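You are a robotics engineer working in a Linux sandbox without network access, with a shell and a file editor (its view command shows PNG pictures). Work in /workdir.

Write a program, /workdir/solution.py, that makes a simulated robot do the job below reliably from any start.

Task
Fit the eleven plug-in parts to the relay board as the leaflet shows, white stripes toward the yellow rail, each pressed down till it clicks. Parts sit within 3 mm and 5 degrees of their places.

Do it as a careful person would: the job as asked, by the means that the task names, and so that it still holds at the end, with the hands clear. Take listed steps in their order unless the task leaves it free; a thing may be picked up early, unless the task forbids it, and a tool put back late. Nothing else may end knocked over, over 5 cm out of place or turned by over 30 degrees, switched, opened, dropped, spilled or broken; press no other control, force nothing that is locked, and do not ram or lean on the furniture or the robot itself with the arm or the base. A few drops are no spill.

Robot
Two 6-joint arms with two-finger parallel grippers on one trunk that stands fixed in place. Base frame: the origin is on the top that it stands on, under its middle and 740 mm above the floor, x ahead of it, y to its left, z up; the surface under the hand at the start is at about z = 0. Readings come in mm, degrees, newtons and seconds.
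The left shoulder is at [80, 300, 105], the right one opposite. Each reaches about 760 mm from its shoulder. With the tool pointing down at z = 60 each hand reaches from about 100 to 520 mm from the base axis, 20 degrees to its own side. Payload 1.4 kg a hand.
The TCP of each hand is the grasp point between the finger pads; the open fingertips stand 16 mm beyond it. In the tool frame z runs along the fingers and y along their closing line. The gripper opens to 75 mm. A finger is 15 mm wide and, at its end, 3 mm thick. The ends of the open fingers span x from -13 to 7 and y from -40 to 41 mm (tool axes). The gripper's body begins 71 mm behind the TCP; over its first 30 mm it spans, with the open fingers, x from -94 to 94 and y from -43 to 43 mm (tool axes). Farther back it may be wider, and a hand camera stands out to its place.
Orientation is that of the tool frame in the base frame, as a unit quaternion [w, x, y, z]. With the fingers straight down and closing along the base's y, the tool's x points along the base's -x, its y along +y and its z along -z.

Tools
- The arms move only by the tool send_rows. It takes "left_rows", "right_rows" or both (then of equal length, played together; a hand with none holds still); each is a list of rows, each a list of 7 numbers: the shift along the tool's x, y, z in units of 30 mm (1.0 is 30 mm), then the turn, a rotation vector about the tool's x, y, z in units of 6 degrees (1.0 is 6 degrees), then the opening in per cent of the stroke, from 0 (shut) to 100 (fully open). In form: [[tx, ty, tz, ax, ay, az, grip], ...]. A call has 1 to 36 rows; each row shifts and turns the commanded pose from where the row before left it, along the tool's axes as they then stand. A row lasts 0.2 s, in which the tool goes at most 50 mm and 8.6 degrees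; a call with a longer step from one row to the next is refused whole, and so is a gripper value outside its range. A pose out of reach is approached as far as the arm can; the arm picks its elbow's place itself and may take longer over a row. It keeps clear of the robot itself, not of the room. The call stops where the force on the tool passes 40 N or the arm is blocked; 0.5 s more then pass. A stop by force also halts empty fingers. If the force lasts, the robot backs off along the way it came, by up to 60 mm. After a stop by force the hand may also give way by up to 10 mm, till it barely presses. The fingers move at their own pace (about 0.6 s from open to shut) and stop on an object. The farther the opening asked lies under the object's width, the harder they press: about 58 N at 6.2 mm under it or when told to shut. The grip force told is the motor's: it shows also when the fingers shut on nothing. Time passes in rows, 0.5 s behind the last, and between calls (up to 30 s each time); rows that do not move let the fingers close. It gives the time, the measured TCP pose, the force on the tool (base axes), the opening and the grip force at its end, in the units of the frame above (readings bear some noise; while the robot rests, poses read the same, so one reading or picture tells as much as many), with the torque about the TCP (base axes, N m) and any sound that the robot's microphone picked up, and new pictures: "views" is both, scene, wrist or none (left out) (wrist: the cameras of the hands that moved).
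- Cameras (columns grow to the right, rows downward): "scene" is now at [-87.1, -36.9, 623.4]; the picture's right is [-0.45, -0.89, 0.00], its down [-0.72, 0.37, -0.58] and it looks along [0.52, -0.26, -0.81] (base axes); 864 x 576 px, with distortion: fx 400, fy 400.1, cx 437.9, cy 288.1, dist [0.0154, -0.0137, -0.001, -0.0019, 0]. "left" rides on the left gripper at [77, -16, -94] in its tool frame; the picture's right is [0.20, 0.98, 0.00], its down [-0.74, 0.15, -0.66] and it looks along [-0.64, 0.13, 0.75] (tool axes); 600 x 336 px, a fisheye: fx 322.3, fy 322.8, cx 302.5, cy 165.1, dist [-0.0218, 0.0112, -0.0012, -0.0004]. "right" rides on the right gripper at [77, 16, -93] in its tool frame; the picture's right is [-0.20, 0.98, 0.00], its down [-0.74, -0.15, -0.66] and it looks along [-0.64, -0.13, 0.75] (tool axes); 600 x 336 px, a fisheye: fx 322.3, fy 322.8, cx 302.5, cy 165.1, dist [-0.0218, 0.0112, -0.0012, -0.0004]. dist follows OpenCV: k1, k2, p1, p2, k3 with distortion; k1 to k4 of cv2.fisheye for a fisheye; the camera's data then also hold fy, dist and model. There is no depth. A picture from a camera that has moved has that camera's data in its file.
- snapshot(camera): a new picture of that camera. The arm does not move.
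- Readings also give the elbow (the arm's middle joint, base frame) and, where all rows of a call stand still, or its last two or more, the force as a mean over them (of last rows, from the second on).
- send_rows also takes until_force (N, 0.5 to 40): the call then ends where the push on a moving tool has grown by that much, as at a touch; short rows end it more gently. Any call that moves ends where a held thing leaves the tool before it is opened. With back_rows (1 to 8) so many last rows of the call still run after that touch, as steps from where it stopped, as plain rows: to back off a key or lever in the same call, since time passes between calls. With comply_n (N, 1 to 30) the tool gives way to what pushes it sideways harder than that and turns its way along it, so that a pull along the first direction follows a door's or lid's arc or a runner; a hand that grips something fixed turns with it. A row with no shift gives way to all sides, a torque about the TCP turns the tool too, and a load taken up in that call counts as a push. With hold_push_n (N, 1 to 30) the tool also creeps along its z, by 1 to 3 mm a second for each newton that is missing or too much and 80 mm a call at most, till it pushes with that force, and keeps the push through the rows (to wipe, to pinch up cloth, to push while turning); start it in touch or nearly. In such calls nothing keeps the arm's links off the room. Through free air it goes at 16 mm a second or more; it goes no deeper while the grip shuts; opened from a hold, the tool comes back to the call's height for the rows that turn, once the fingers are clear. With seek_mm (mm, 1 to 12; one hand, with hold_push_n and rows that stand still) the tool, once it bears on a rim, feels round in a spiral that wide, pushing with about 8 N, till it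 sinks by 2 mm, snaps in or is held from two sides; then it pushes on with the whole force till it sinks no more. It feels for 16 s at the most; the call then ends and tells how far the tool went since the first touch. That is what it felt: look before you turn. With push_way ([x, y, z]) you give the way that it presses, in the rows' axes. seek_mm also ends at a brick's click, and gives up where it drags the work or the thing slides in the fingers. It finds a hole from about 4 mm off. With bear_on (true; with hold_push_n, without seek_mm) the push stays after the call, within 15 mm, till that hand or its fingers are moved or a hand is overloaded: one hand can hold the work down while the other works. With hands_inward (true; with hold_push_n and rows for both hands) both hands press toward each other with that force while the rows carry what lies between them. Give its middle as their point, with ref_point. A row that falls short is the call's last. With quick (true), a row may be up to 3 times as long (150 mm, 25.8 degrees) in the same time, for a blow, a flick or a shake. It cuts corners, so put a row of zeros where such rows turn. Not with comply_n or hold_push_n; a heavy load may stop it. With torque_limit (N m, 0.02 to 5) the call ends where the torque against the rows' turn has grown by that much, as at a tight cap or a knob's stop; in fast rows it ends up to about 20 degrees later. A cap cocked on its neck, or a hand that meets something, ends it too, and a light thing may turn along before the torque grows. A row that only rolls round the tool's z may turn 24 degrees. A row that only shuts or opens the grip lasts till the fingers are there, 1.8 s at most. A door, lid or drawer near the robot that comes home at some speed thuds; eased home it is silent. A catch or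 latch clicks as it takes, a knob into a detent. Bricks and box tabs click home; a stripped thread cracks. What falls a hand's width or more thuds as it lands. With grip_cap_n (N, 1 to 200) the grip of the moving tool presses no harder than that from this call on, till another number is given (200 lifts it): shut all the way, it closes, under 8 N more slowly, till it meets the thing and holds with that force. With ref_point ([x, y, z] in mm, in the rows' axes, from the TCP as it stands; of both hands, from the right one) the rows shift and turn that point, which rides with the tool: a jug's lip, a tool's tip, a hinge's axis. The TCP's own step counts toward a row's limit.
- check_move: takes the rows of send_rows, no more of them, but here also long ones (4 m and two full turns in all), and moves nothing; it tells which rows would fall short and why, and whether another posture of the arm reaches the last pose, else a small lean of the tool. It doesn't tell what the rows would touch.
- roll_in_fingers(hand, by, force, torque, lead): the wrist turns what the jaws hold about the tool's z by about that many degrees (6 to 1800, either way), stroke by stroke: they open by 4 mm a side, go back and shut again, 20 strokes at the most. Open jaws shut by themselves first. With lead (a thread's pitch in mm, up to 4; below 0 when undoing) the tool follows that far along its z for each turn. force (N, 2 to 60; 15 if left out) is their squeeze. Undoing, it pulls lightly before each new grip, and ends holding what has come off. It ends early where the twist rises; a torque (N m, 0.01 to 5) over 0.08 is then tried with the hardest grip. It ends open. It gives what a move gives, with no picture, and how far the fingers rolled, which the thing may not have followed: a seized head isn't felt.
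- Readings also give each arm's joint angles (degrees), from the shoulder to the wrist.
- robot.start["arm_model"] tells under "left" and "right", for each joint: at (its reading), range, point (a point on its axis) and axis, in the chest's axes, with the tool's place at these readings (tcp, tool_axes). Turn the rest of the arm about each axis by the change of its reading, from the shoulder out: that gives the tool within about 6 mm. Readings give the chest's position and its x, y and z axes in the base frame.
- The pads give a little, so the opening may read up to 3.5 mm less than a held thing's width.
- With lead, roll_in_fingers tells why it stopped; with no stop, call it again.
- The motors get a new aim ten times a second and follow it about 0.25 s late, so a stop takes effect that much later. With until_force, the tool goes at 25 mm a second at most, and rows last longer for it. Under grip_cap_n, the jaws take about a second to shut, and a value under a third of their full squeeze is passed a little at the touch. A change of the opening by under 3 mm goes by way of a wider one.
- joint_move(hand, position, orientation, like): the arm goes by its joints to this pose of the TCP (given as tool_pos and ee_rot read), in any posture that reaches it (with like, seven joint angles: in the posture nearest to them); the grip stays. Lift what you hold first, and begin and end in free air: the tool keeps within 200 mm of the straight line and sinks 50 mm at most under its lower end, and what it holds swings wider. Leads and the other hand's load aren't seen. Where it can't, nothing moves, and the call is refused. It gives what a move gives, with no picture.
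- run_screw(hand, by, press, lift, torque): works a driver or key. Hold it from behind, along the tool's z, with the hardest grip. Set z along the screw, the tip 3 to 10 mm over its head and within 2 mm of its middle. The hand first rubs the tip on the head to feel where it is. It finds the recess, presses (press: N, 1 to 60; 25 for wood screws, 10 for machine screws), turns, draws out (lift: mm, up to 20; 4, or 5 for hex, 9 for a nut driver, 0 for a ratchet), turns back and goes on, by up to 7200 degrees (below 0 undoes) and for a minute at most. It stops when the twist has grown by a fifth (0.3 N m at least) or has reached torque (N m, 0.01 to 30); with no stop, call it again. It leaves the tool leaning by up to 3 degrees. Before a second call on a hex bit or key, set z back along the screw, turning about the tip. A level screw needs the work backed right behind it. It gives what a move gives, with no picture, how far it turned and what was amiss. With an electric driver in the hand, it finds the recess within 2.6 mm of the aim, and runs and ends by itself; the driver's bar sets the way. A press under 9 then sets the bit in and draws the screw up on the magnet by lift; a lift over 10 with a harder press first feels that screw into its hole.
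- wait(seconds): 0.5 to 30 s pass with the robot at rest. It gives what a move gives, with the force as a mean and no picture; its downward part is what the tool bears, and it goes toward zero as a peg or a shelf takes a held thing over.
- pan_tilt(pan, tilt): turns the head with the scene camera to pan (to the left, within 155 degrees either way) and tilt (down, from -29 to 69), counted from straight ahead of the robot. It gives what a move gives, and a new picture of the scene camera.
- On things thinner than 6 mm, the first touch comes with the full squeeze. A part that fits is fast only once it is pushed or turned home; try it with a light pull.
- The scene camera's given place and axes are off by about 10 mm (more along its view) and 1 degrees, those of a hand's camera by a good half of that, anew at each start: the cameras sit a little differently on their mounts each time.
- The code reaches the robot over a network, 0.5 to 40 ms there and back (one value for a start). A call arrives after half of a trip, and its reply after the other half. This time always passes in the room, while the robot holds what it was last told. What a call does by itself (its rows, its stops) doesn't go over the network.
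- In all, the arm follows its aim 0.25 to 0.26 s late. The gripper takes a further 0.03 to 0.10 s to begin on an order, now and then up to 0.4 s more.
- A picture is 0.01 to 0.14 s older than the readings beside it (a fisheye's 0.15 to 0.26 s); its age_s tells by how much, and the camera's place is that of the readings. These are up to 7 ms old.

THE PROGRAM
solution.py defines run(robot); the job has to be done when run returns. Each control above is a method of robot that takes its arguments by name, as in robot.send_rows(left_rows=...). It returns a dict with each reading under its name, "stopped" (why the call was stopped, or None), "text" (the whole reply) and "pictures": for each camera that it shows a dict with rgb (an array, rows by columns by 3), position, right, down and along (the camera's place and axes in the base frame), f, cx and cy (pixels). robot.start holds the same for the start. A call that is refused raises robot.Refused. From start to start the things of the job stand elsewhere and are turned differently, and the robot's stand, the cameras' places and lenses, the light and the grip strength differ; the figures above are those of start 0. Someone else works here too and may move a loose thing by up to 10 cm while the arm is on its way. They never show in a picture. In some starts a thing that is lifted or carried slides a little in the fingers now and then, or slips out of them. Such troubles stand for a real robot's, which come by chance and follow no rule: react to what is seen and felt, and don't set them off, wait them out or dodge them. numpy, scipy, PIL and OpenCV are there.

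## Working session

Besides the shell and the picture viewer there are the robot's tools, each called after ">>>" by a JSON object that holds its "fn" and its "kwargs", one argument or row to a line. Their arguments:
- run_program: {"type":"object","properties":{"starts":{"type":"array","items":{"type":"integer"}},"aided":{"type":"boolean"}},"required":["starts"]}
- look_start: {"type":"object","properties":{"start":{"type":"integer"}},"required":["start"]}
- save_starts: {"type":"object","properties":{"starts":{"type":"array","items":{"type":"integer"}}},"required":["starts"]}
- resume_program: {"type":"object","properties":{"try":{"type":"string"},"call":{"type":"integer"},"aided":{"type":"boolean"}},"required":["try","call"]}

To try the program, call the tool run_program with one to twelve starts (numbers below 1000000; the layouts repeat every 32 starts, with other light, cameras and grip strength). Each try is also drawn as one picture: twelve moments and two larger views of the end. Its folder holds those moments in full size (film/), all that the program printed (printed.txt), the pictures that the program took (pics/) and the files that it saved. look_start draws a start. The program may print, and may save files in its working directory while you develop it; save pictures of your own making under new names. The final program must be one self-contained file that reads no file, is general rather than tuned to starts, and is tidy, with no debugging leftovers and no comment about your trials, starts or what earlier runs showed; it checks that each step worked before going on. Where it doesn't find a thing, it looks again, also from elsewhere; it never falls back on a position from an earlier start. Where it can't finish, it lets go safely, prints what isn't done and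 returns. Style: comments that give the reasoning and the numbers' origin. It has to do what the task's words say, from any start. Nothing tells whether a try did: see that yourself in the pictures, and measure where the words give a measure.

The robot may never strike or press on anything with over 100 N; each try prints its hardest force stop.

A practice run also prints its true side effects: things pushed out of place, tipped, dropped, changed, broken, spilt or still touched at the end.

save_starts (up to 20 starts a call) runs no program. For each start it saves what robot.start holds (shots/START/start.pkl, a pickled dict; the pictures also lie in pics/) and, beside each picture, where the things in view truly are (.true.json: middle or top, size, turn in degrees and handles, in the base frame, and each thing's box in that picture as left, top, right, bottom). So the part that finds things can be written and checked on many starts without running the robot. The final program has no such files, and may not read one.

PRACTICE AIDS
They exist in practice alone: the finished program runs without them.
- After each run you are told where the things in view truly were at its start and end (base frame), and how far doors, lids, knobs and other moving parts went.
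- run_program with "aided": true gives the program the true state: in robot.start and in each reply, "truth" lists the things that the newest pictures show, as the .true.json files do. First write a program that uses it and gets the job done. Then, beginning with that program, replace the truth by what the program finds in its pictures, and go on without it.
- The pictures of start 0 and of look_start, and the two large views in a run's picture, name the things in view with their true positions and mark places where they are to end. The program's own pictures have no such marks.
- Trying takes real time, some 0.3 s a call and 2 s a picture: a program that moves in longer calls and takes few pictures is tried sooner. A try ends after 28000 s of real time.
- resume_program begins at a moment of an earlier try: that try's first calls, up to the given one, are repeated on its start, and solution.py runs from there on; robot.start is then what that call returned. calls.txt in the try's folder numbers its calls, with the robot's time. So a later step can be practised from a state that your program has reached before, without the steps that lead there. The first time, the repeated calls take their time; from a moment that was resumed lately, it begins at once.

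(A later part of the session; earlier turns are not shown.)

```bash
cd /workdir; ls; wc -l src/*; cat src/10_geometry.py src/20_models.py src/22_parts.py
```

```text
dev
pics
runs
shots
solution.py
src
start0
tmp
   218 src/10_geometry.py
    71 src/20_models.py
   124 src/22_parts.py
   220 src/30_picture.py
   267 src/40_arm.py
   138 src/44_survey.py
   200 src/46_room.py
   134 src/50_find.py
   199 src/52_locate.py
    59 src/54_spot.py
   274 src/60_cell.py
   196 src/64_inventory.py
   118 src/70_grasp.py
    92 src/72_rough.py
    65 src/74_plan.py
   192 src/78_hands.py
   348 src/82_job.py
  2915 total
import collections
import contextlib
import copy
import functools
import heapq
import itertools

import cv2
import numpy as np
from scipy.linalg import block_diag
from scipy.spatial import ConvexHull, KDTree
from scipy.spatial.transform import Rotation

UP = np.array([0.0, 0.0, 1.0])


class Setback(Exception):
    """A step did not work out; the caller may try another way."""


class Stuck(Exception):
    """An arm is stopped at every move; more tries could do harm."""


# ------------------------------------------------------------------------------ poses
# Lengths are in mm. A pose is a 4 x 4 matrix; angles are in degrees unless said otherwise.

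def turn(rotvec):
    """Rotation matrix of a rotation vector in radians."""
    return cv2.Rodrigues(np.asarray(rotvec, float))[0]


def rotvec_of(rotation):
    return Rotation.from_matrix(rotation).as_rotvec()


def angle_of(rotation):
    return np.degrees(np.arccos(np.clip((np.trace(rotation[:3, :3]) - 1) / 2, -1, 1)))


def about_x(angle):
    return turn([np.radians(angle), 0, 0])


def about_y(angle):
    return turn([0, np.radians(angle), 0])


def about_z(angle):
    return turn([0, 0, np.radians(angle)])


def pose(rotation=np.eye(3), position=(0, 0, 0)):
    result = np.eye(4)
    result[:3, :3] = rotation
    result[:3, 3] = position
    return result


def inverse(frame):
    return pose(frame[:3, :3].T, -frame[:3, :3].T @ frame[:3, 3])


def apply(frame, points):
    return np.asarray(points, float) @ frame[:3, :3].T + frame[:3, 3]


def shifted(frame, shift):
    return pose(frame[:3, :3], frame[:3, 3] + shift)


def twisted(frame, twist, pivot):
    """The frame shifted by twist[:3] and turned about the pivot by twist[3:] (radians)."""
    rotation = turn(twist[3:])
    return pose(rotation, pivot - rotation @ pivot + twist[:3]) @ frame


def twist_between(start, end, pivot):
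    """The twist for which twisted(start, twist, pivot) is end."""
    motion = end @ inverse(start)
    return np.r_[apply(motion, pivot) - pivot, rotvec_of(motion[:3, :3])]


def unit(vectors):
    vectors = np.asarray(vectors, float)
    return vectors / (np.linalg.norm(vectors, axis=-1, keepdims=True) + 1e-12)


def heading_of(vector):
    return np.degrees(np.arctan2(vector[1], vector[0]))


def wrapped(angle):
    return (angle + 180) % 360 - 180


def grid_in(low, high, step):
    ticks = [np.linspace(a, b, int(np.ceil((b - a) / step)) + 1) for a, b in zip(low, high)]
    return np.array(list(itertools.product(*ticks)))


def stiffness(shift, angle):
    """Information matrix of a twist, from its standard deviations in mm and degrees."""
    return np.diag(np.r_[np.ones(3) * shift, np.radians(np.ones(3) * angle)] ** -2.0)


# ----------------------------------------------------------------------------- shapes
# Colours of surfaces that face up, in pictures balanced so that the bench has BENCH_COLOUR.

BENCH_COLOUR = np.array([116.0, 134.0, 142.0])
MATERIALS = dict(
    bench=BENCH_COLOUR, pcb=(32, 100, 55), rail=(210, 170, 45), steel=(155, 152, 140),
    black=(40, 38, 38), beige=(195, 170, 140), header=(48, 118, 60), hole=(15, 15, 15),
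    white=(220, 214, 200), orange=(220, 122, 45), blue=(80, 148, 208), red=(200, 42, 36),
    yellow=(220, 180, 32), purple=(110, 52, 135), green=(60, 148, 82), finger=(54, 53, 52),
    pink=(210, 148, 148), metal=(150, 148, 140), paper=(215, 210, 198), pins=(120, 125, 110))
MATERIAL = {name: index for index, name in enumerate(MATERIALS)}
COLOURS = np.array(list(MATERIALS.values()), float)


def box(material, xs, ys, zs):
    return material, np.array(list(itertools.product(xs, ys, zs)), float)


def span(middle, half):
    return middle - half, middle + half


def cylinder(material, x, y, radius, zs, sides=12):
    angles = (np.arange(sides) + 0.5) * 2 * np.pi / sides
    return material, np.array([[x + radius * np.cos(a), y + radius * np.sin(a), z]
                               for a in angles for z in zs])


class Shape:
    """A union of convex solids, each given as (material, corner points)."""

    def __init__(self, solids, spacing=2.0):
        self.solids = solids
        self.corners = np.vstack([points for _, points in solids])
        planes, lines, count = [], [], 0
        for _, points in solids:
            facets = ConvexHull(points).equations
            repeated = np.tril(np.abs(facets[:, None] - facets).max(2) < 1e-4, -1).any(1)
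            planes.append(facets[~repeated])
            touches = (np.abs(points @ planes[-1][:, :3].T + planes[-1][:, 3]) < 1e-4) * 1
            lines.append(count + np.argwhere(np.tril(touches @ touches.T >= 2, -1)))
            count += len(points)
        sizes = [len(faces) for faces in planes]
        self.planes = np.vstack(planes)
        self.first = np.cumsum([0] + sizes[:-1])
        self.faces = self.first[:, None] + np.minimum(np.arange(max(sizes)),
                                                      np.array(sizes)[:, None] - 1)
        self.material = np.repeat([MATERIAL[name] for name, _ in solids], sizes)
        self.middles = np.array([(p.max(0) + p.min(0)) / 2 for _, p in solids])
        self.radii = np.array([np.linalg.norm(p - middle, axis=1).max() + 0.1
                               for (_, p), middle in zip(solids, self.middles)])
        self.low, self.high = self.corners.min(0), self.corners.max(0)
        self.middle = (self.low + self.high) / 2
        self.hull = self.corners[ConvexHull(self.corners).vertices]
        self._sample_edges(np.vstack(lines), spacing)

    def _sample_edges(self, lines, spacing):
        """Points along the edges; long edges get them up to three times as far apart."""
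        lengths = np.linalg.norm(self.corners[lines[:, 1]] - self.corners[lines[:, 0]], axis=1)
        counts = (lengths / np.clip(lengths / 25, spacing, 3 * spacing)).astype(int)
        counts = np.where(lengths < 1.2, 0, np.maximum(counts, 1))
        ends = np.repeat(lines, counts, axis=0)
        share = np.concatenate([(np.arange(n) + 0.5) / max(n, 1) for n in counts])[:, None]
        points = self.corners[ends[:, 0]] * (1 - share) + self.corners[ends[:, 1]] * share
        outside = self.distance(points) > -1e-3
        self.edge_ends, self.edge_share = ends[outside], share[outside]
        self.edge_points = points[outside]
        self.edge_ways = unit(self.corners[ends[:, 1]] - self.corners[ends[:, 0]])[outside]

    def distance(self, points):
        """Distance of points from the shape (a lower bound); negative inside."""
        heights = self.planes[:, :3] @ points.T + self.planes[:, 3:]
        return heights[self.faces].max(1).min(0)

    def cast(self, origin, rays):
        """Depth and face of the first hit of each ray; inf and -1 where it misses."""
        depth, face = np.full(len(rays), np.inf), np.full(len(rays), -1)
        toward = self.middles - origin
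        ray, solid = np.nonzero(np.maximum(rays @ toward.T, 0) ** 2
                                > (toward ** 2).sum(1) - self.radii ** 2)
        if len(ray):
            heights = self.planes[:, :3] @ origin + self.planes[:, 3]
            planes = self.faces[solid]
            slope = np.einsum("ijk,ik->ij", self.planes[planes, :3], rays[ray]) + 1e-12
            reach = -heights[planes] / slope
            entries = np.where(slope < 0, reach, -np.inf)
            entry = entries.max(1)
            hits = np.flatnonzero((entry > 0) & (entry < np.where(slope > 0, reach, np.inf).min(1)))
            hits = hits[np.argsort(-entry[hits])]
            depth[ray[hits]] = entry[hits]
            face[ray[hits]] = planes[hits, entries[hits].argmax(1)]
        return depth, face


def cast(bodies, origin, rays):
    """Depth, body index, material and normal of what the rays meet among (shape, pose) pairs."""
    depth, body = np.full(len(rays), 1e5), np.full(len(rays), -1)
    material, normal = np.full(len(rays), MATERIAL["bench"]), np.tile(UP, (len(rays), 1))
    for index, (shape, frame) in enumerate(bodies):
        rotation = frame[:3, :3]
        reach, face = shape.cast((origin - frame[:3, 3]) @ rotation, rays @ rotation)
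        nearer = np.flatnonzero(reach < depth)
        depth[nearer], body[nearer] = reach[nearer], index
        material[nearer] = shape.material[face[nearer]]
        normal[nearer] = shape.planes[face[nearer], :3] @ rotation.T
    return depth, body, material, normal


def shaded(material, normal):
    """Expected colour: the light comes from above, upright faces get about 0.62 of it."""
    return COLOURS[material] * (0.62 + 0.38 * np.clip(normal[:, 2:], -0.3, 1))


# ------------------------------------------------------------------------ the hardware
# The measures below were taken from close pictures of the board, the parts and the fingers.
# Board frame: origin on the bench under the board's middle, x to the right when the yellow
# rail is in front, y away from the rail.

PCB_TOP = 24.0
# name: x, y, half width, half depth, rim above the PCB, material
SOCKETS = {
    "K1": (-84, 46, 12.7, 15.75, 15.4, "black"), "K2": (-34, 46, 12.7, 15.75, 15.4, "black"),
    "K3": (16, 46, 12.7, 15.75, 15.4, "black"), "K4": (66, 46, 12.7, 15.75, 15.4, "black"),
    "F1": (-84, -6, 16.7, 6.75, 15.4, "black"), "F2": (-28, -6, 16.7, 6.75, 15.4, "black"),
    "U1": (36, -6, 22.45, 14.95, 16.0, "beige"), "BZ1": (98, -12, 13.0, 16.45, 15.8, "beige"),
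    "X1": (-84, -56, 10.0, 6.85, 9.0, "header"), "X2": (-24, -56, 17.5, 6.85, 9.0, "header"),
    "X3": (40, -56, 12.5, 6.85, 9.0, "header")}
SOCKET_FLOOR = PCB_TOP + 8.3
# The slots in the sockets' floors, by the socket's first letter: x, y, half length.
SLOTS = {"K": [(0, 9, 2.6), (-5.5, 1, 2.6), (5.5, 1, 2.6), (-5.5, -9, 2.6), (5.5, -9, 2.6)],
         "F": [(-8, 0, 4.7), (8, 0, 4.7)], "U": [(0, 7.9, 8.1), (0, -7.9, 15.7)],
         "B": [(0, 7, 2.1), (-5, -6, 2.1), (5, -6, 2.1)], "X": []}


def board_base():
    """The fixture's plate, the PCB and the two rails."""
    return [box("steel", (-147, 147), (-90, 90), (0, 4)),
            box("pcb", (-124.6, 124.6), (-78, 78), (PCB_TOP - 1.6, PCB_TOP)),
            box("rail", (-125, 125), (-88, -78), (4, PCB_TOP + 0.4)),
            box("steel", (-125, 125), (78, 88), (4, PCB_TOP + 0.1))]


def socket_solids(name):
    """Four walls that slope inward at the top, a floor, and its slots."""
    x, y, wide, deep, rim, material = SOCKETS[name]
    profile = [(0, PCB_TOP), (0, PCB_TOP + rim), (2, PCB_TOP + rim - 3), (2, PCB_TOP)]
    solids = []
    for side in (-1, 1):
        for signs in ([(-1, side), (1, side)], [(side, -1), (side, 1)]):
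            solids.append((material, np.array([[x + a * (wide - inset), y + b * (deep - inset), z]
                                               for a, b in signs for inset, z in profile])))
    if SLOTS[name[0]]:
        solids.append(box(material, span(x, wide - 2), span(y, deep - 2), (PCB_TOP, SOCKET_FLOOR)))
    return solids + [box("hole", span(x + a, half), span(y + b, 0.9),
                         (SOCKET_FLOOR - 1, SOCKET_FLOOR + 0.05)) for a, b, half in SLOTS[name[0]]]


BOARD = Shape(board_base() + [s for name in SOCKETS for s in socket_solids(name)], 2.5)
# Boxes that hold all of the board: plate, PCB with rails, the two clamps, and the sockets.
BOARD_LIMITS = ([((-147, -90, -10), (147, 90, 4)), ((-125, -88, 0), (125, 88, PCB_TOP + 0.4)),
                 ((-143, -62, 0), (-118, -36, PCB_TOP + 8)), ((118, -62, 0), (143, -36, PCB_TOP + 8))]
                + [((x - wide, y - deep, 0), (x + wide, y + deep, PCB_TOP + rim))
                   for x, y, wide, deep, rim, _ in SOCKETS.values()])
KITTING_BLOCK = Shape([box("pink", (-85, 85), (-70, 70), (0, 12))])
# The leaflet is a card that leans back by 25 degrees from the front edge of its flat foot.
CARD = pose(about_x(-25), (0, -96.5, 0))
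LEAFLET = Shape([("paper", apply(CARD, box("paper", (-210, 210), (0, 1), (0, 292))[1]))], 4)

# Tool frame: z along the fingers, y along their closing line, the camera on the +x side.
# Sections of a finger from its tip backward: z, back x, front x, inner y, outer y.
FINGER_SECTIONS = [(13.9, -6.6, 5.4, 0, 2.9), (-13.2, -29.6, 5.7, 0.8, 7.5),
                   (-50.8, -63.6, 5.8, 3.2, 23.2), (-64.3, -63.6, 4.9, 3.2, 24.1)]
FINGERTIP = 16.0


@functools.lru_cache(None)
def finger_shape(opening):
    solids = []
    for side in (-1, 1):
        rings = [[[x, side * (y + opening / 2), z] for x in (back, front) for y in (inner, outer)]
                 for z, back, front, inner, outer in FINGER_SECTIONS]
        solids += [("finger", np.vstack(pair)) for pair in zip(rings, rings[1:])]
    return Shape(solids)

# Part frame: origin under the middle of the pins' ends, z up, the white stripe toward -y.
# The first solid of each part is its body, whose underside comes to rest in the socket.

def stripe(half, ys, z):
    return box("white", span(0, half), ys, (z - 0.5, z + 0.1))


def relay_solids(colour):
    return ([box(colour, span(0, 10.3), span(0, 13.5), (6.5, 38)), stripe(9.1, (-12.2, -7), 38)]
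            + [box("metal", span(x, 2), span(y, 0.4), (0, 9)) for x, y, _ in SLOTS["K"]])


def fuse_solids(colour):
    return ([box(colour, span(0, 14.4), span(0, 3.85), (6.5, 24.8)),
             box(colour, span(0, 15), span(0, 4.7), (24.8, 28))]
            + [box("metal", span(x, 4.1), span(0, 0.4), (0, 9)) for x, _, _ in SLOTS["F"]])


def processor_solids():
    return ([box("purple", span(0, 20), span(0, 12.2), (6.75, 23.4)), stripe(18.1, (-12, -7.4), 23.4),
             box("metal", span(0, 12), (-5.4, 9.5), (22.4, 26))]
            + [box("pins", span(x, half - 0.6), span(y, 0.4), (0, 7)) for x, y, half in SLOTS["U"]])


def buzzer_solids():
    return ([box("black", span(0, 10.3), span(0, 14), (7, 18.35)), stripe(9.15, (-12.9, -8.1), 18.35),
             cylinder("black", 0, 3.2, 9.86, (17.35, 31), 20)]
            + [box("metal", span(x, 1.3), span(y, 0.4), (0, 7)) for x, y, _ in SLOTS["B"]])


def terminal_solids(ways):
    half = 2.5 * ways
    solids = [box("green", span(0, half), span(0, 7.1), (9.9, 26)), stripe(half - 0.6, (-6.8, -2.55), 26),
              box("green", span(0, half), (-3.4, 5), (0, 9.9)), box("green", span(0, 1.1), (5, 6.75), (0, 9.9))]
    for x in 5 * np.arange(ways) - 2.5 * (ways - 1):
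        solids += [box("hole", span(x, 1.5), (-7.2, -6), (12.5, 18.5)),
                   cylinder("pins", x, 2.8, 1.9, (25, 26.1), 6)]
    return solids


def spread_directions(count):
    heights = 1 - (2 * np.arange(count) + 1) / count
    angles = np.arange(count) * np.pi * (3 - 5 ** 0.5)
    rings = np.sqrt(1 - heights ** 2)
    return np.c_[rings * np.cos(angles), rings * np.sin(angles), heights]


def axes_along(direction):
    """Some right-handed axes whose z is the given unit vector."""
    x = unit(np.cross([0.12, 0.99, 0.07], direction))
    return np.array([x, np.cross(direction, x), direction]).T


SIGHT_LINES = spread_directions(300)


# The ways in which a box can lie flat: on its foot, on its four sides, on its top.
LYING = np.array([np.eye(3), about_x(90), about_x(-90), about_y(90), about_y(-90), about_x(180)])
BOX_TURNS = Rotation.create_group("O").as_matrix()


def turn_between(start, end):
    return Rotation.align_vectors([end], [start])[0].as_matrix()


class Kind:
    """A kind of part. A fuse has no stripe and fits either way round."""

    def __init__(self, name, colour, solids):
        self.name, self.colour, self.shape = name, colour, Shape(solids, 1.5)
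        self.striped = any(material == "white" for material, _ in solids)

    def lying(self):
        """LYING for this part, each on the largest face of its hull that is nearly level then."""
        hull = ConvexHull(self.shape.hull)
        a, b, c = hull.points[hull.simplices.T]
        normals, areas = hull.equations[:, :3], np.linalg.norm(np.cross(b - a, c - a), axis=1)
        areas = (normals @ normals.T > 0.9999) @ areas
        return np.array([turn_between(way @ normals[np.argmax(areas * (normals @ way[2] < -0.99))], -UP) @ way
                         for way in LYING])

    def aspects(self):
        """Along each of SIGHT_LINES: 400 evenly spread points that show, taken from the part's
        middle, their materials, and the area that they cover together (mm2)."""
        shape, distance = self.shape, 170
        spread = (np.arange(1, 801)[:, None] * [0.7548777, 0.5698403]) % 1
        points, materials, areas = [], [], []
        for line in SIGHT_LINES:
            axes, eye = axes_along(line), shape.middle - distance * line
            local = (shape.corners - eye) @ axes
            flat = local[:, :2] / local[:, 2:]
            rays = unit(np.c_[flat.min(0) + spread * np.ptp(flat, axis=0), np.ones(800)]) @ axes.T
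            depth, face = shape.cast(eye, rays)
            hits = np.resize(np.flatnonzero(face >= 0), 400)
            points.append(eye + rays[hits] * depth[hits, None] - shape.middle)
            materials.append(shape.material[face[hits]])
            areas.append((face >= 0).mean() * np.ptp(flat, axis=0).prod() * distance ** 2)
        return np.array(points, np.float32), np.array(materials), np.array(areas)


KINDS = {kind.name: kind for kind in (
    Kind("buzzer", "black", buzzer_solids()), Kind("processor module", "purple", processor_solids()),
    *(Kind(f"{colour} fuse", colour, fuse_solids(colour)) for colour in ("red", "yellow")),
    *(Kind(f"{colour} relay", colour, relay_solids(colour)) for colour in ("blue", "orange")),
    *(Kind(f"{ways}-way terminal block", "green", terminal_solids(ways)) for ways in (3, 4, 6)))}
# The leaflet's steps 2 to 5, in its order (step 1 shows the bare board).
STEPS = [{"BZ1": "buzzer", "U1": "processor module"},
         {"F1": "red fuse", "F2": "yellow fuse"},
         {"K1": "blue relay", "K2": "orange relay", "K3": "orange relay", "K4": "blue relay"},
         {"X1": "3-way terminal block", "X2": "6-way terminal block", "X3": "4-way terminal block"}]
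PARTS = {name: kind for step in STEPS for name, kind in step.items()}


def seat_of(name, kind):
    """A part's pose on the board when it is home in the named socket, and the height of the
    socket's rim in the part's frame."""
    x, y, _, _, rim, _ = SOCKETS[name]
    underside = kind.shape.solids[0][1][:, 2].min()
    # A terminal block sits on the rim, and its plug is 0.8 mm off its middle.
    place = (x, y - 0.8, PCB_TOP + rim - underside) if name[0] == "X" else (x, y, SOCKET_FLOOR - underside)
    return pose(position=place), PCB_TOP + rim - place[2]
```

```bash
cd /workdir; cat src/40_arm.py src/46_room.py
```

```text
# ---------------------------------------------------------------------------- the arms
# A posture is six angles: heading, shoulder, elbow, wrist pitch, wrist yaw (0 is straight)
# and roll. The lengths are those of robot.start["arm_model"], the same for both arms.

BASES = {"left": np.array([60.0, 300.0, 0.0]), "right": np.array([60.0, -300.0, 0.0])}
SHOULDER_OUT, SHOULDER_UP = 20.4, 104.7
UPPER_ARM, FOREARM, CROOK, WRIST_LINK = 264.0, 251.9, 13.77, 73.65
WRIST_TO_TCP = np.array([44.0, 0.0, 166.4])
# The joints' ranges. The elbow keeps 15 degrees (4.5 mm of reach) from straight, where the
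# force reckoned from the motors runs wild and would stop the arm.
JOINT_LOW = np.array([-148.0, -88.0, CROOK + 15, -88.0, -88.0, -118.0])
JOINT_HIGH = np.array([148.0, 118.0, 175.0, 88.0, 88.0, 118.0])
STROKE = 75.0
# The motors act as springs of this many N m per radian (measured against a seated part).
JOINT_SPRINGS = np.array([80, 80, 80, 10, 10, 10])
# How far a joint truly stands from its reading: an offset (degrees), a give under gravity
# (degrees per N m) and a play (degrees). These are measured values for this type of arm, and
# their spreads; the offsets have to be found anew each time.
USUAL_ERRORS = np.array([[0] * 6, [0, 0.02, 0, 0.35, 0, 0], [-0.11, 0, 0, -0.04, -0.06, -0.08]])
ERROR_SPREADS = np.array([[2.5] * 6, [1e-3, 0.05, 0.1, 0.2, 0.25, 1e-3], [0.05] * 6])
# The hand cameras as drawn: place, and the picture's right and line of sight, in tool axes.
MOUNTS = {"left": ((77.45, -16.2, -93.8), (0.2026, 0.9793, -0.0004), (-0.6432, 0.1334, 0.754)),
          "right": ((77.42, 16.09, -93.74), (-0.2029, 0.9792, 0.0), (-0.643, -0.1332, 0.7542))}
# Raised (the left) and turned aside (the right), an arm leaves the bench free for the other
# and for the head to see.
PARKED = {"left": np.array([-10, -20, 65, 15, 0, 0.0]), "right": np.array([-105, -5, 95, 60, 0, 0.0])}


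def drawn_mount(hand):
    place, right, along = MOUNTS[hand]
    axes = np.array([right, np.cross(along, right), along]).T
    return pose(Rotation.from_matrix(axes).as_matrix(), place)


def arm_plane(heading):
    """Outward and leftward unit vectors for headings in radians, given as a column."""
    zero = np.zeros_like(heading)
    return (np.concatenate([np.cos(heading), np.sin(heading), zero], -1),
            np.concatenate([-np.sin(heading), np.cos(heading), zero], -1))


def chain(hand, postures):
    """Tool poses, a point on each joint's axis, and these axes, for any array of postures."""
    heading, shoulder, elbow, pitch, yaw, roll = np.moveaxis(np.radians(postures)[..., None], -2, 0)
    out, left = arm_plane(heading)

    def way(lean):
        return out * np.sin(lean) + UP * np.cos(lean)

    lean = shoulder + elbow + pitch
    links = [BASES[hand] + 0 * out, SHOULDER_OUT * out + SHOULDER_UP * UP, UPPER_ARM * way(shoulder),
             FOREARM * way(shoulder + elbow - np.radians(CROOK)), WRIST_LINK * way(lean), 0 * out]
    joints = np.cumsum(np.stack(links, -2), -2)
    across, z = way(lean + np.pi / 2), way(lean) * np.cos(yaw) - left * np.sin(yaw)
    x = across * np.cos(roll) + np.cross(z, across) * np.sin(roll)
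    tools = np.tile(np.eye(4), (*x.shape[:-1], 1, 1))
    tools[..., :3, :3] = np.stack([x, np.cross(z, x), z], -1)
    tools[..., :3, 3] = joints[..., 5, :] + tools[..., :3, :3] @ WRIST_TO_TCP
    return tools, joints, np.stack([UP + 0 * out, left, left, left, across, z], -2)


def solve_chain(hand, tools):
    """The postures that give these tool poses; out of reach the elbow comes out below its range."""
    x, z = tools[..., :3, 0], tools[..., :3, 2]
    wrist = tools[..., :3, 3] - tools[..., :3, :3] @ WRIST_TO_TCP - BASES[hand]
    heading = np.arctan2(wrist[..., 1], wrist[..., 0])
    out, left = arm_plane(heading[..., None])
    yaw = np.arcsin(np.clip(-(z * left).sum(-1), -1, 1))
    lean = np.arctan2((z * out).sum(-1), z[..., 2]) % (2 * np.pi)
    across = out * np.cos(lean)[..., None] - UP * np.sin(lean)[..., None]
    roll = np.arctan2((x * np.cross(z, across)).sum(-1), (x * across).sum(-1))
    far = (wrist * out).sum(-1) - SHOULDER_OUT - WRIST_LINK * np.sin(lean)
    high = wrist[..., 2] - SHOULDER_UP - WRIST_LINK * np.cos(lean)
    cosine = (far ** 2 + high ** 2 - UPPER_ARM ** 2 - FOREARM ** 2) / (2 * UPPER_ARM * FOREARM)
    bend = np.arccos(np.clip(cosine, -1, 1))
    shoulder = np.arctan2(far, high) - np.arctan2(FOREARM * np.sin(bend),
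                                                  UPPER_ARM + FOREARM * np.cos(bend))
    elbow = bend + np.radians(CROOK) - np.maximum(cosine - 1, 0)
    return np.degrees(np.stack([heading, shoulder, elbow, lean - shoulder - elbow, yaw, roll], -1))


def gravity_torques(hand, postures):
    """Rough joint torques in N m, from masses of 1.3, 1, 0.5 and 0.9 kg along the arm."""
    tools, joints, axes = chain(hand, postures)
    gripper = joints[..., 5, :] + 56 * tools[..., :3, 2]
    torques = np.zeros(np.shape(postures))
    for place, mass, carried_by in ((joints[..., 2, :], 1.3, 2), (joints[..., 3, :], 1.0, 3),
                                    (joints[..., 4, :], 0.5, 4), (gripper, 0.9, 6)):
        moments = np.cross(place[..., None, :] - joints, -0.00981 * mass * UP)
        torques[..., :carried_by] += (moments * axes).sum(-1)[..., :carried_by]
    return torques


class Arm:
    """One arm. Its methods take and give true poses over a level bench: the readings corrected
    by `errors`, and by `stand`, which is how the robot stands against the bench."""

    ROW_SHIFT, ROW_TURN = 40.0, 7.5     # under the 50 mm and 8.6 degrees that a row may have

    def __init__(self, robot, hand):
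        self.robot, self.hand = robot, hand
        self.errors, self.stand = USUAL_ERRORS, np.eye(4)
        self.play, self.read, self.strained, self.refusals = np.zeros(6), None, None, []
        self.take(robot.start)
        # The rows move the commanded pose, which the soft arm only follows.
        self.aim = self.reading
        self.opening, self.parked, self.load, self.sounds, self.halts = STROKE, False, None, "", 0

    def take(self, reply):
        """Note a reply's readings. The TCP is told more finely than the angles, so it trims them."""
        mirror = -1 if self.hand == "left" else 1
        read = np.delete(reply[self.hand + "_joint angles"], 2) - [0, 0, 0, 0, 90, 0]
        read *= [mirror, 1, 1, 1, mirror, mirror]
        tool, joints, axes = chain(self.hand, read)
        levers = np.radians(np.cross(axes, tool[:3, 3] - joints)).T
        miss = reply[self.hand + "_tool_pos"] - tool[:3, 3]
        read += levers.T @ np.linalg.solve(levers @ levers.T + 4 * np.eye(3), miss)
        if self.read is not None:
            self.play = np.clip(self.play + (read - self.read) / 0.15, -1, 1)
        self.read, self.reading, self.reply = read, chain(self.hand, read)[0], reply
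        self.width = reply[self.hand + "_width"]
        self.force = np.array(reply[self.hand + "_ft_force"])

    def causes(self, read):
        """What each row of `errors` is multiplied by at these readings."""
        ones = np.ones(np.shape(read))
        return np.stack([ones, gravity_torques(self.hand, read), ones * self.play], -2)

    def chain(self, postures):
        tools, joints, axes = chain(self.hand, postures)
        return self.stand @ tools, apply(self.stand, joints), axes @ self.stand[:3, :3].T

    def postures_for(self, tools):
        return solve_chain(self.hand, inverse(self.stand) @ tools)

    def readings_for(self, postures):
        rough = postures - self.errors[0]
        return postures - (self.errors * self.causes(rough)).sum(-2)

    @property
    def base(self):
        return apply(self.stand, BASES[self.hand])

    @property
    def posture(self):
        return self.read + (self.errors * self.causes(self.read)).sum(0)

    @property
    def tool(self):
        return self.chain(self.posture)[0]

    def spare(self, postures):
        """Degrees that are left to the nearest end of a joint's range."""
        read = postures - self.errors[0]
        return np.minimum(read - JOINT_LOW, JOINT_HIGH - read).min(-1)

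    def send(self, postures, opening=None, rest=0, anew=False, **options):
        """One row to each posture, then `rest` still rows. True if all of them were played. The
        command keeps its lead over the arm, unless it starts `anew` from where the arm is."""
        if self.strained is not None:
            self.relax()
        self.opening = self.opening if opening is None else float(np.clip(opening, 0, STROKE))
        return self.play_rows([self.posture, *postures], rest, anew, **options)

    def play_rows(self, postures, rest, anew=False, **options):
        tools = list(chain(self.hand, self.readings_for(np.array(postures)))[0])
        if anew:
            lead = twist_between(tools[0], self.aim, tools[0][:3, 3])
            count = int(max(np.linalg.norm(lead[:3]) / self.ROW_SHIFT,
                            np.degrees(np.linalg.norm(lead[3:])) / self.ROW_TURN)) + 1
            tools[:0] = [twisted(tools[0], share * lead, tools[0][:3, 3])
                         for share in np.arange(count, 0, -1) / count]
        steps = [inverse(before) @ after for before, after in zip(tools, tools[1:])] + [np.eye(4)] * rest
        for first in range(0, len(steps), 36):
            rows = [[*step[:3, 3] / 30, *np.degrees(rotvec_of(step[:3, :3])) / 6, 100 * self.opening / STROKE]
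                    for step in steps[first:first + 36]]
            self.take(self.robot.send_rows(**{self.hand + "_rows": np.array(rows).tolist()}, **options))
            self.sounds += " " + self.reply.get("heard", "")
            self.aim = functools.reduce(np.matmul, steps[first:first + 36], self.aim)
            shortfall = [text for key, text in self.reply.items() if "out of reach" in key]
            if "would meet" in str(shortfall):
                self.note_refusal(np.array(postures))
            hard = any(words in (self.reply["stopped"] or "") for words in ("passed its limit", "blocked"))
            self.halts = self.halts + 1 if hard else 0
            if self.halts > 4:
                raise Stuck(f"the {self.hand} arm cannot move")
            if self.reply["stopped"] or shortfall:
                self.aim = self.reading
                return False
        return True

    def note_refusal(self, postures):
        """The robot would not go on through these postures, as it came too near to itself."""
        ahead = postures[min(np.linalg.norm(postures - self.posture, axis=1).argmin() + 1, len(postures) - 1)]
        self.refusals.append((ahead, max(own_gaps(self, ahead[None], self.width)[0], 0) + 4))

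    def bear(self, tools, forces, point=(0, 0, 0), rest=1):
        """Press with these forces, a row or more each, at a point of the tool held in these poses:
        each joint is sent past its place by as much as makes its spring give the torque."""
        postures = self.postures_for(np.array(tools))
        aims = postures + self.strain(postures, np.array(forces), point)
        aims = np.clip(aims, JOINT_LOW + self.errors[0], JOINT_HIGH + self.errors[0])
        stations = [self.posture if self.strained is None else self.strained, *aims]
        done = self.play_rows(stations[:1] + self.through(stations), rest)
        self.strained = aims[-1] if done else None
        return done

    def strain(self, postures, forces, point=(0, 0, 0)):
        """The degrees by which the joints' springs are wound up when they give these forces."""
        tools, joints, axes = self.chain(postures)
        levers = np.cross(axes, (tools @ [*point, 1])[..., None, :3] - joints) / 1000
        return np.degrees((levers * forces[..., None, :]).sum(-1) / JOINT_SPRINGS)

    def relax(self):
        """Take the command back to where the arm is, so that it presses no more."""
        self.strained = None
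        self.play_rows([self.posture], 0, anew=True)

    def through(self, stations):
        return [posture for a, b in zip(stations, stations[1:])
                for posture in self.paced(lambda s, a=a, b=b: a + s * (b - a))]

    def paced(self, path, longest=ROW_SHIFT):
        """The fewest postures along path(0..1) whose steps each fit into a row."""
        for count in itertools.count(1):
            postures = path(np.linspace(0, 1, count + 1)[:, None])
            tools = chain(self.hand, postures)[0]
            shifts = np.linalg.norm(np.diff(tools[:, :3, 3], axis=0), axis=1)
            cosines = ((tools[1:, :3, :3] * tools[:-1, :3, :3]).sum((1, 2)) - 1) / 2
            if shifts.max() <= longest and cosines.min() >= np.cos(np.radians(self.ROW_TURN)):
                return list(postures[1:])

    def swing(self, stations, **options):
        """Go by the joints through these postures."""
        arrived = self.send(self.through([self.posture, *stations]), anew=True, **options)
        # On average the arm ends at its command, which shows where that truly is.
        pivot = self.aim[:3, 3]
        self.aim = twisted(self.aim, 0.25 * twist_between(self.aim, self.reading, pivot), pivot)
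        return arrived

    def come_to_rest(self):
        """A hand's picture is up to 0.26 s older than the readings, and a long swing sways on."""
        for _ in range(4):
            before = self.reading
            self.take(self.robot.wait(seconds=0.5))
            if np.linalg.norm((self.reading - before)[:3, 3]) < 3:
                break

    def slide(self, target, longest=ROW_SHIFT, **options):
        """Go to a tool pose in a straight line."""
        start = self.tool
        twist = twist_between(start, target, start[:3, 3])

        def line(shares):
            tools = np.array([twisted(start, share * twist, start[:3, 3]) for share in shares])
            return self.postures_for(tools)

        return self.send(self.paced(line, longest), **options)

    def settle(self, target, within):
        """The soft joints stop a little short; add what is missing till it is small."""
        for _ in range(4):
            miss = twist_between(self.tool, target, target[:3, 3])
            if np.linalg.norm(miss * [1, 1, 1, 50, 50, 50]) < within:
                break
            self.slide(target, rest=1)

# ------------------------------------------------------------------- keeping clear

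def finger_spheres(opening):
    """Rows of x, y, z, radius in the tool frame that fill both fingers."""
    sections = np.array(FINGER_SECTIONS[::-1])
    spheres = []
    for z in (FINGERTIP - 1.5, 10, 5, -1, -8, -16, -26, -37, -50, -62):
        back, front, inner, outer = (np.interp(z, sections[:, 0], c) for c in sections.T[1:])
        radius = (outer - inner) / 2
        count = max(3, int((front - back) / (2 * radius + 1)) + 1)
        spheres += [(x, side * (opening + inner + outer) / 2, z, radius) for side in (-1, 1)
                    for x in np.linspace(back + radius, front - radius, count)]
    return np.array(spheres)


def palm_spheres(hand):
    """The gripper's rail plate and motor, and the camera on its rod."""
    side = -1 if hand == "left" else 1
    plate = [(x, y, -79, 10) for x in np.linspace(-84, -4, 5) for y in np.linspace(-35, 35, 5)]
    motor = [(-44, 0, z, 36) for z in (-112, -140, -168)] + [(-84, 0, -100, 18)]
    rod = [(-20 + 100 * s, side * 18 * s, -125 + 12 * s, 8) for s in np.linspace(0.2, 0.9, 5)]
    return np.array(plate + motor + rod + [(88, side * 18, -107, 19)], float)


# The rail plate's far edge, where it is felt to touch a surface when the hand leans that way.
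HEEL = np.array([(-92, y, -69, 10) for y in np.linspace(-38, 38, 5)])


def shape_spheres(shape, frame):
    """Points on a part's edges, to stand for it while it is carried."""
    ticks = [np.linspace(a, b, 5) for a, b in zip(shape.low, shape.high)]
    grid = np.array(list(itertools.product(*ticks)))
    rim = grid[((grid == shape.low) | (grid == shape.high)).sum(1) >= 2]
    nearest = np.linalg.norm(rim[:, None] - shape.corners, axis=2).argmin(1)
    points = np.where(shape.distance(rim)[:, None] < 0.5, rim, shape.corners[nearest])
    points = np.unique(apply(frame, points).round(2), axis=0)
    return np.c_[points, np.zeros(len(points))]


def link_spheres(joints):
    """Centres and radii of spheres along the upper arm, the forearm and the wrist."""
    shares = np.array([0.3, 0.5, 0.7, 0.85, 1])[:, None]
    centres = [joints[..., i:i + 1, :] * (1 - shares) + joints[..., i + 1:i + 2, :] * shares
               for i in (1, 2)] + [joints[..., 4:5, :]]
    return np.concatenate(centres, -2), np.array([38] * 4 + [50] + [42] * 5 + [45.0])


class Block:
    """An obstacle: a box, swollen by a radius and by the doubt about its place."""

    def __init__(self, frame, low, high, swell=0.0):
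        self.axes, self.swell = frame[:3, :3], swell
        self.middle = apply(frame, (np.array(low) + high) / 2)
        self.half = (np.array(high) - low) / 2

    def distance(self, points):
        beyond = np.abs((points - self.middle) @ self.axes) - self.half
        outside = np.sqrt((np.maximum(beyond, 0) ** 2).sum(-1))
        return outside + np.minimum(beyond.max(-1), 0) - self.swell


def post(x, y, radius, top):
    return Block(pose(position=(x, y, 0)), (0, 0, -100), (0, 0, top - radius), radius)


def rod(start, end, radius):
    line = np.subtract(end, start)
    return Block(pose(axes_along(unit(line)), start), (0, 0, 0), (0, 0, np.linalg.norm(line)), radius)


def gaps(blocks, centres, radii, most):
    """The gap between each row of spheres and each block; gaps over `most` read as `most`."""
    result = np.full((len(centres), len(blocks)), float(most))
    if len(centres):
        middles = centres.mean(1)
        reach = (np.linalg.norm(centres - middles[:, None], axis=2) + radii).max() + most
        for column, block in enumerate(blocks):
            near = np.flatnonzero(block.distance(middles) < reach)
            if len(near):
                result[near, column] = np.minimum((block.distance(centres[near]) - radii).min(1), most)
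    return result


def carried(tools, spheres):
    return spheres[:, :3] @ np.swapaxes(tools[..., :3, :3], -1, -2) + tools[..., None, :3, 3]


def base_blocks(hand):
    """An arm's base plate and column, as thick as the robot takes them to be."""
    return [Block(pose(position=BASES[hand]), (-17, -92, 0), (17, 92, 51), 17), post(*BASES[hand][:2], 55, 158)]


@functools.cache
def rest_of_robot(hand):
    """The neck, which slants back to the head, and the other arm as it is parked."""
    other = next(name for name in BASES if name != hand)
    joints = chain(other, PARKED[other])[1]
    return [post(-5, 0, 57, 112), rod((0, 0, 96), (-178, 0, 600), 26), *base_blocks(other),
            rod(joints[1], joints[2], 62), rod(joints[2], joints[3], 62)]


def own_gaps(arm, postures, opening):
    """How far the arm is from where the robot stops it short of itself. The robot reckons by its
    readings, and with thick sizes; these are from check_move, and good to about 10 mm."""
    tools, joints, _ = chain(arm.hand, arm.readings_for(postures))
    fingers, palm = finger_spheres(opening)[::3], palm_spheres(arm.hand)
    spheres = np.vstack([fingers, palm])
    thickness = np.r_[np.full(len(fingers), 47), np.where(palm[:, 2] > -80, 56, 34)]
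    centres, upper = carried(tools, spheres), (joints[:, 2] - joints[:, 1])[:, None]
    offsets = centres - joints[:, None, 1]
    share = np.clip((offsets * upper).sum(-1, keepdims=True) / UPPER_ARM ** 2, 0, 1)
    plate, column = (block.distance(centres) for block in base_blocks(arm.hand))
    folded = np.min([np.linalg.norm(offsets - share * upper, axis=-1) - thickness, plate,
                     column + 12 * (thickness == 47)], 0) - spheres[:, 3]
    links, radii = link_spheres(joints)
    result = np.min([folded.min(1), gaps(rest_of_robot(arm.hand), links, radii, 40).min(1),
                     gaps(rest_of_robot(arm.hand), centres, spheres[:, 3] + 6 * (thickness == 56), 40).min(1)], 0)
    # Where the robot has refused a posture, the sizes were off by that much round about it.
    for refused, error in arm.refusals:
        result -= error * np.exp(-(((postures - refused) / 25) ** 2).sum(1))
    return result


def flat_top(height):
    return Block(np.eye(4), (-3000, -3000, -500), (3000, 3000, height))


class Room:
    """What one arm has to keep clear of."""

    # The fingertips may come close to things, as they are where the camera is most exact; the
    # rest of the hand and the arm keep this much more distance. Gaps over FAR do not matter.
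    PALM_MARGIN, ARM_MARGIN, FAR = 3.0, 10.0, 40.0

    def __init__(self, arm, blocks):
        self.arm, self.blocks = arm, blocks
        self.palm = np.vstack([HEEL, palm_spheres(arm.hand)])

    def gaps(self, postures, opening, load=None, most=FAR):
        """For each posture, the gap to each block; `load` are the spheres of a carried part."""
        tools, joints, _ = self.arm.chain(postures)
        fingers = finger_spheres(opening) if load is None else np.vstack([finger_spheres(opening), load])
        groups = [(carried(tools, fingers), fingers[:, 3]),
                  (carried(tools, self.palm), self.palm[:, 3] + self.PALM_MARGIN)]
        links, radii = link_spheres(joints)
        groups += [(links[:, part], radii[part] + self.ARM_MARGIN) for part in (slice(5), slice(5, None))]
        return np.min([gaps(self.blocks, *group, most) for group in groups], 0)

    def clearance(self, postures, opening, load=None, most=FAR):
        """The smallest gap in each posture; negative also where the robot would refuse it."""
        result = self.gaps(postures, opening, load, most).min(1, initial=most)
        return np.where(own_gaps(self.arm, postures, opening) > 2, result, -1) if len(postures) else result

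    def route(self, start, goal, opening, load=None, margin=10.0):
        """Postures to swing through from start to goal, or None. A way costs its length, and
        more where it is close to things. Near its ends it may be as tight as the ends are."""
        stations = [start, goal]
        for end in (start, goal):
            drawn_back = np.r_[end[0], -15, 100, 55, 0, end[5]]
            stations += [end + [swing, -lift, 0, 0, 0, 0] for swing, lift in ((0, 5), (0, 12), (0, 25), (-9, 6), (9, 6))]
            stations += [end + [0, -12, 14, 0, 0, 0], end + [0, 0, -15, -10, 0, 0],
                         (end + drawn_back) / 2 - [0, 8, 0, 0, 0, 0], drawn_back, drawn_back * [1, 1, 1, 1, 1, 0]]
        stations = np.array(stations)
        lengths = np.linalg.norm((stations[:, None] - stations) * [1, 1, 1, 0.5, 0.5, 0.3], axis=2) + 4

        def all_gaps(postures):
            return np.c_[self.gaps(postures, opening, load), own_gaps(self.arm, postures, opening) - 5]

        at_ends, tcps = all_gaps(stations[:2]), self.arm.chain(stations[:2])[0][:, :3, 3]

        @functools.cache
        def cost(i, j):
            postures = np.linspace(stations[i], stations[j], int(lengths[i, j] / 2) + 2)
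            found = all_gaps(postures)
            gone = np.linalg.norm(self.arm.chain(postures)[0][:, None, :3, 3] - tcps, axis=2)
            if (found < np.minimum((at_ends - 2.5 + 0.1 * gone[..., None]).min(1), margin)).any():
                return np.inf
            return lengths[i, j] * (1 + 4 * (((1 - found / self.FAR) ** 2).max(1)).mean())

        # A leg is first queued at its length alone, and looked at only when its turn comes.
        queue, done = [(0.0, 0.0, True, [0])], set()
        while queue:
            _, spent, priced, way = heapq.heappop(queue)
            here = way[-1]
            if here in done:
                continue
            if not priced:
                spent += cost(*way[-2:])
                if spent < np.inf:
                    heapq.heappush(queue, (spent + lengths[here, 1] - 4, spent, True, way))
            elif here == 1:
                return list(stations[way[1:]])
            else:
                done.add(here)
                for station in set(range(len(stations))) - done:
                    if station == 1 or self.arm.spare(stations[station]) > 2:
                        hope = spent + lengths[here, station] + lengths[station, 1] - 4
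                        heapq.heappush(queue, (hope, spent, False, way + [station]))
        return None
```

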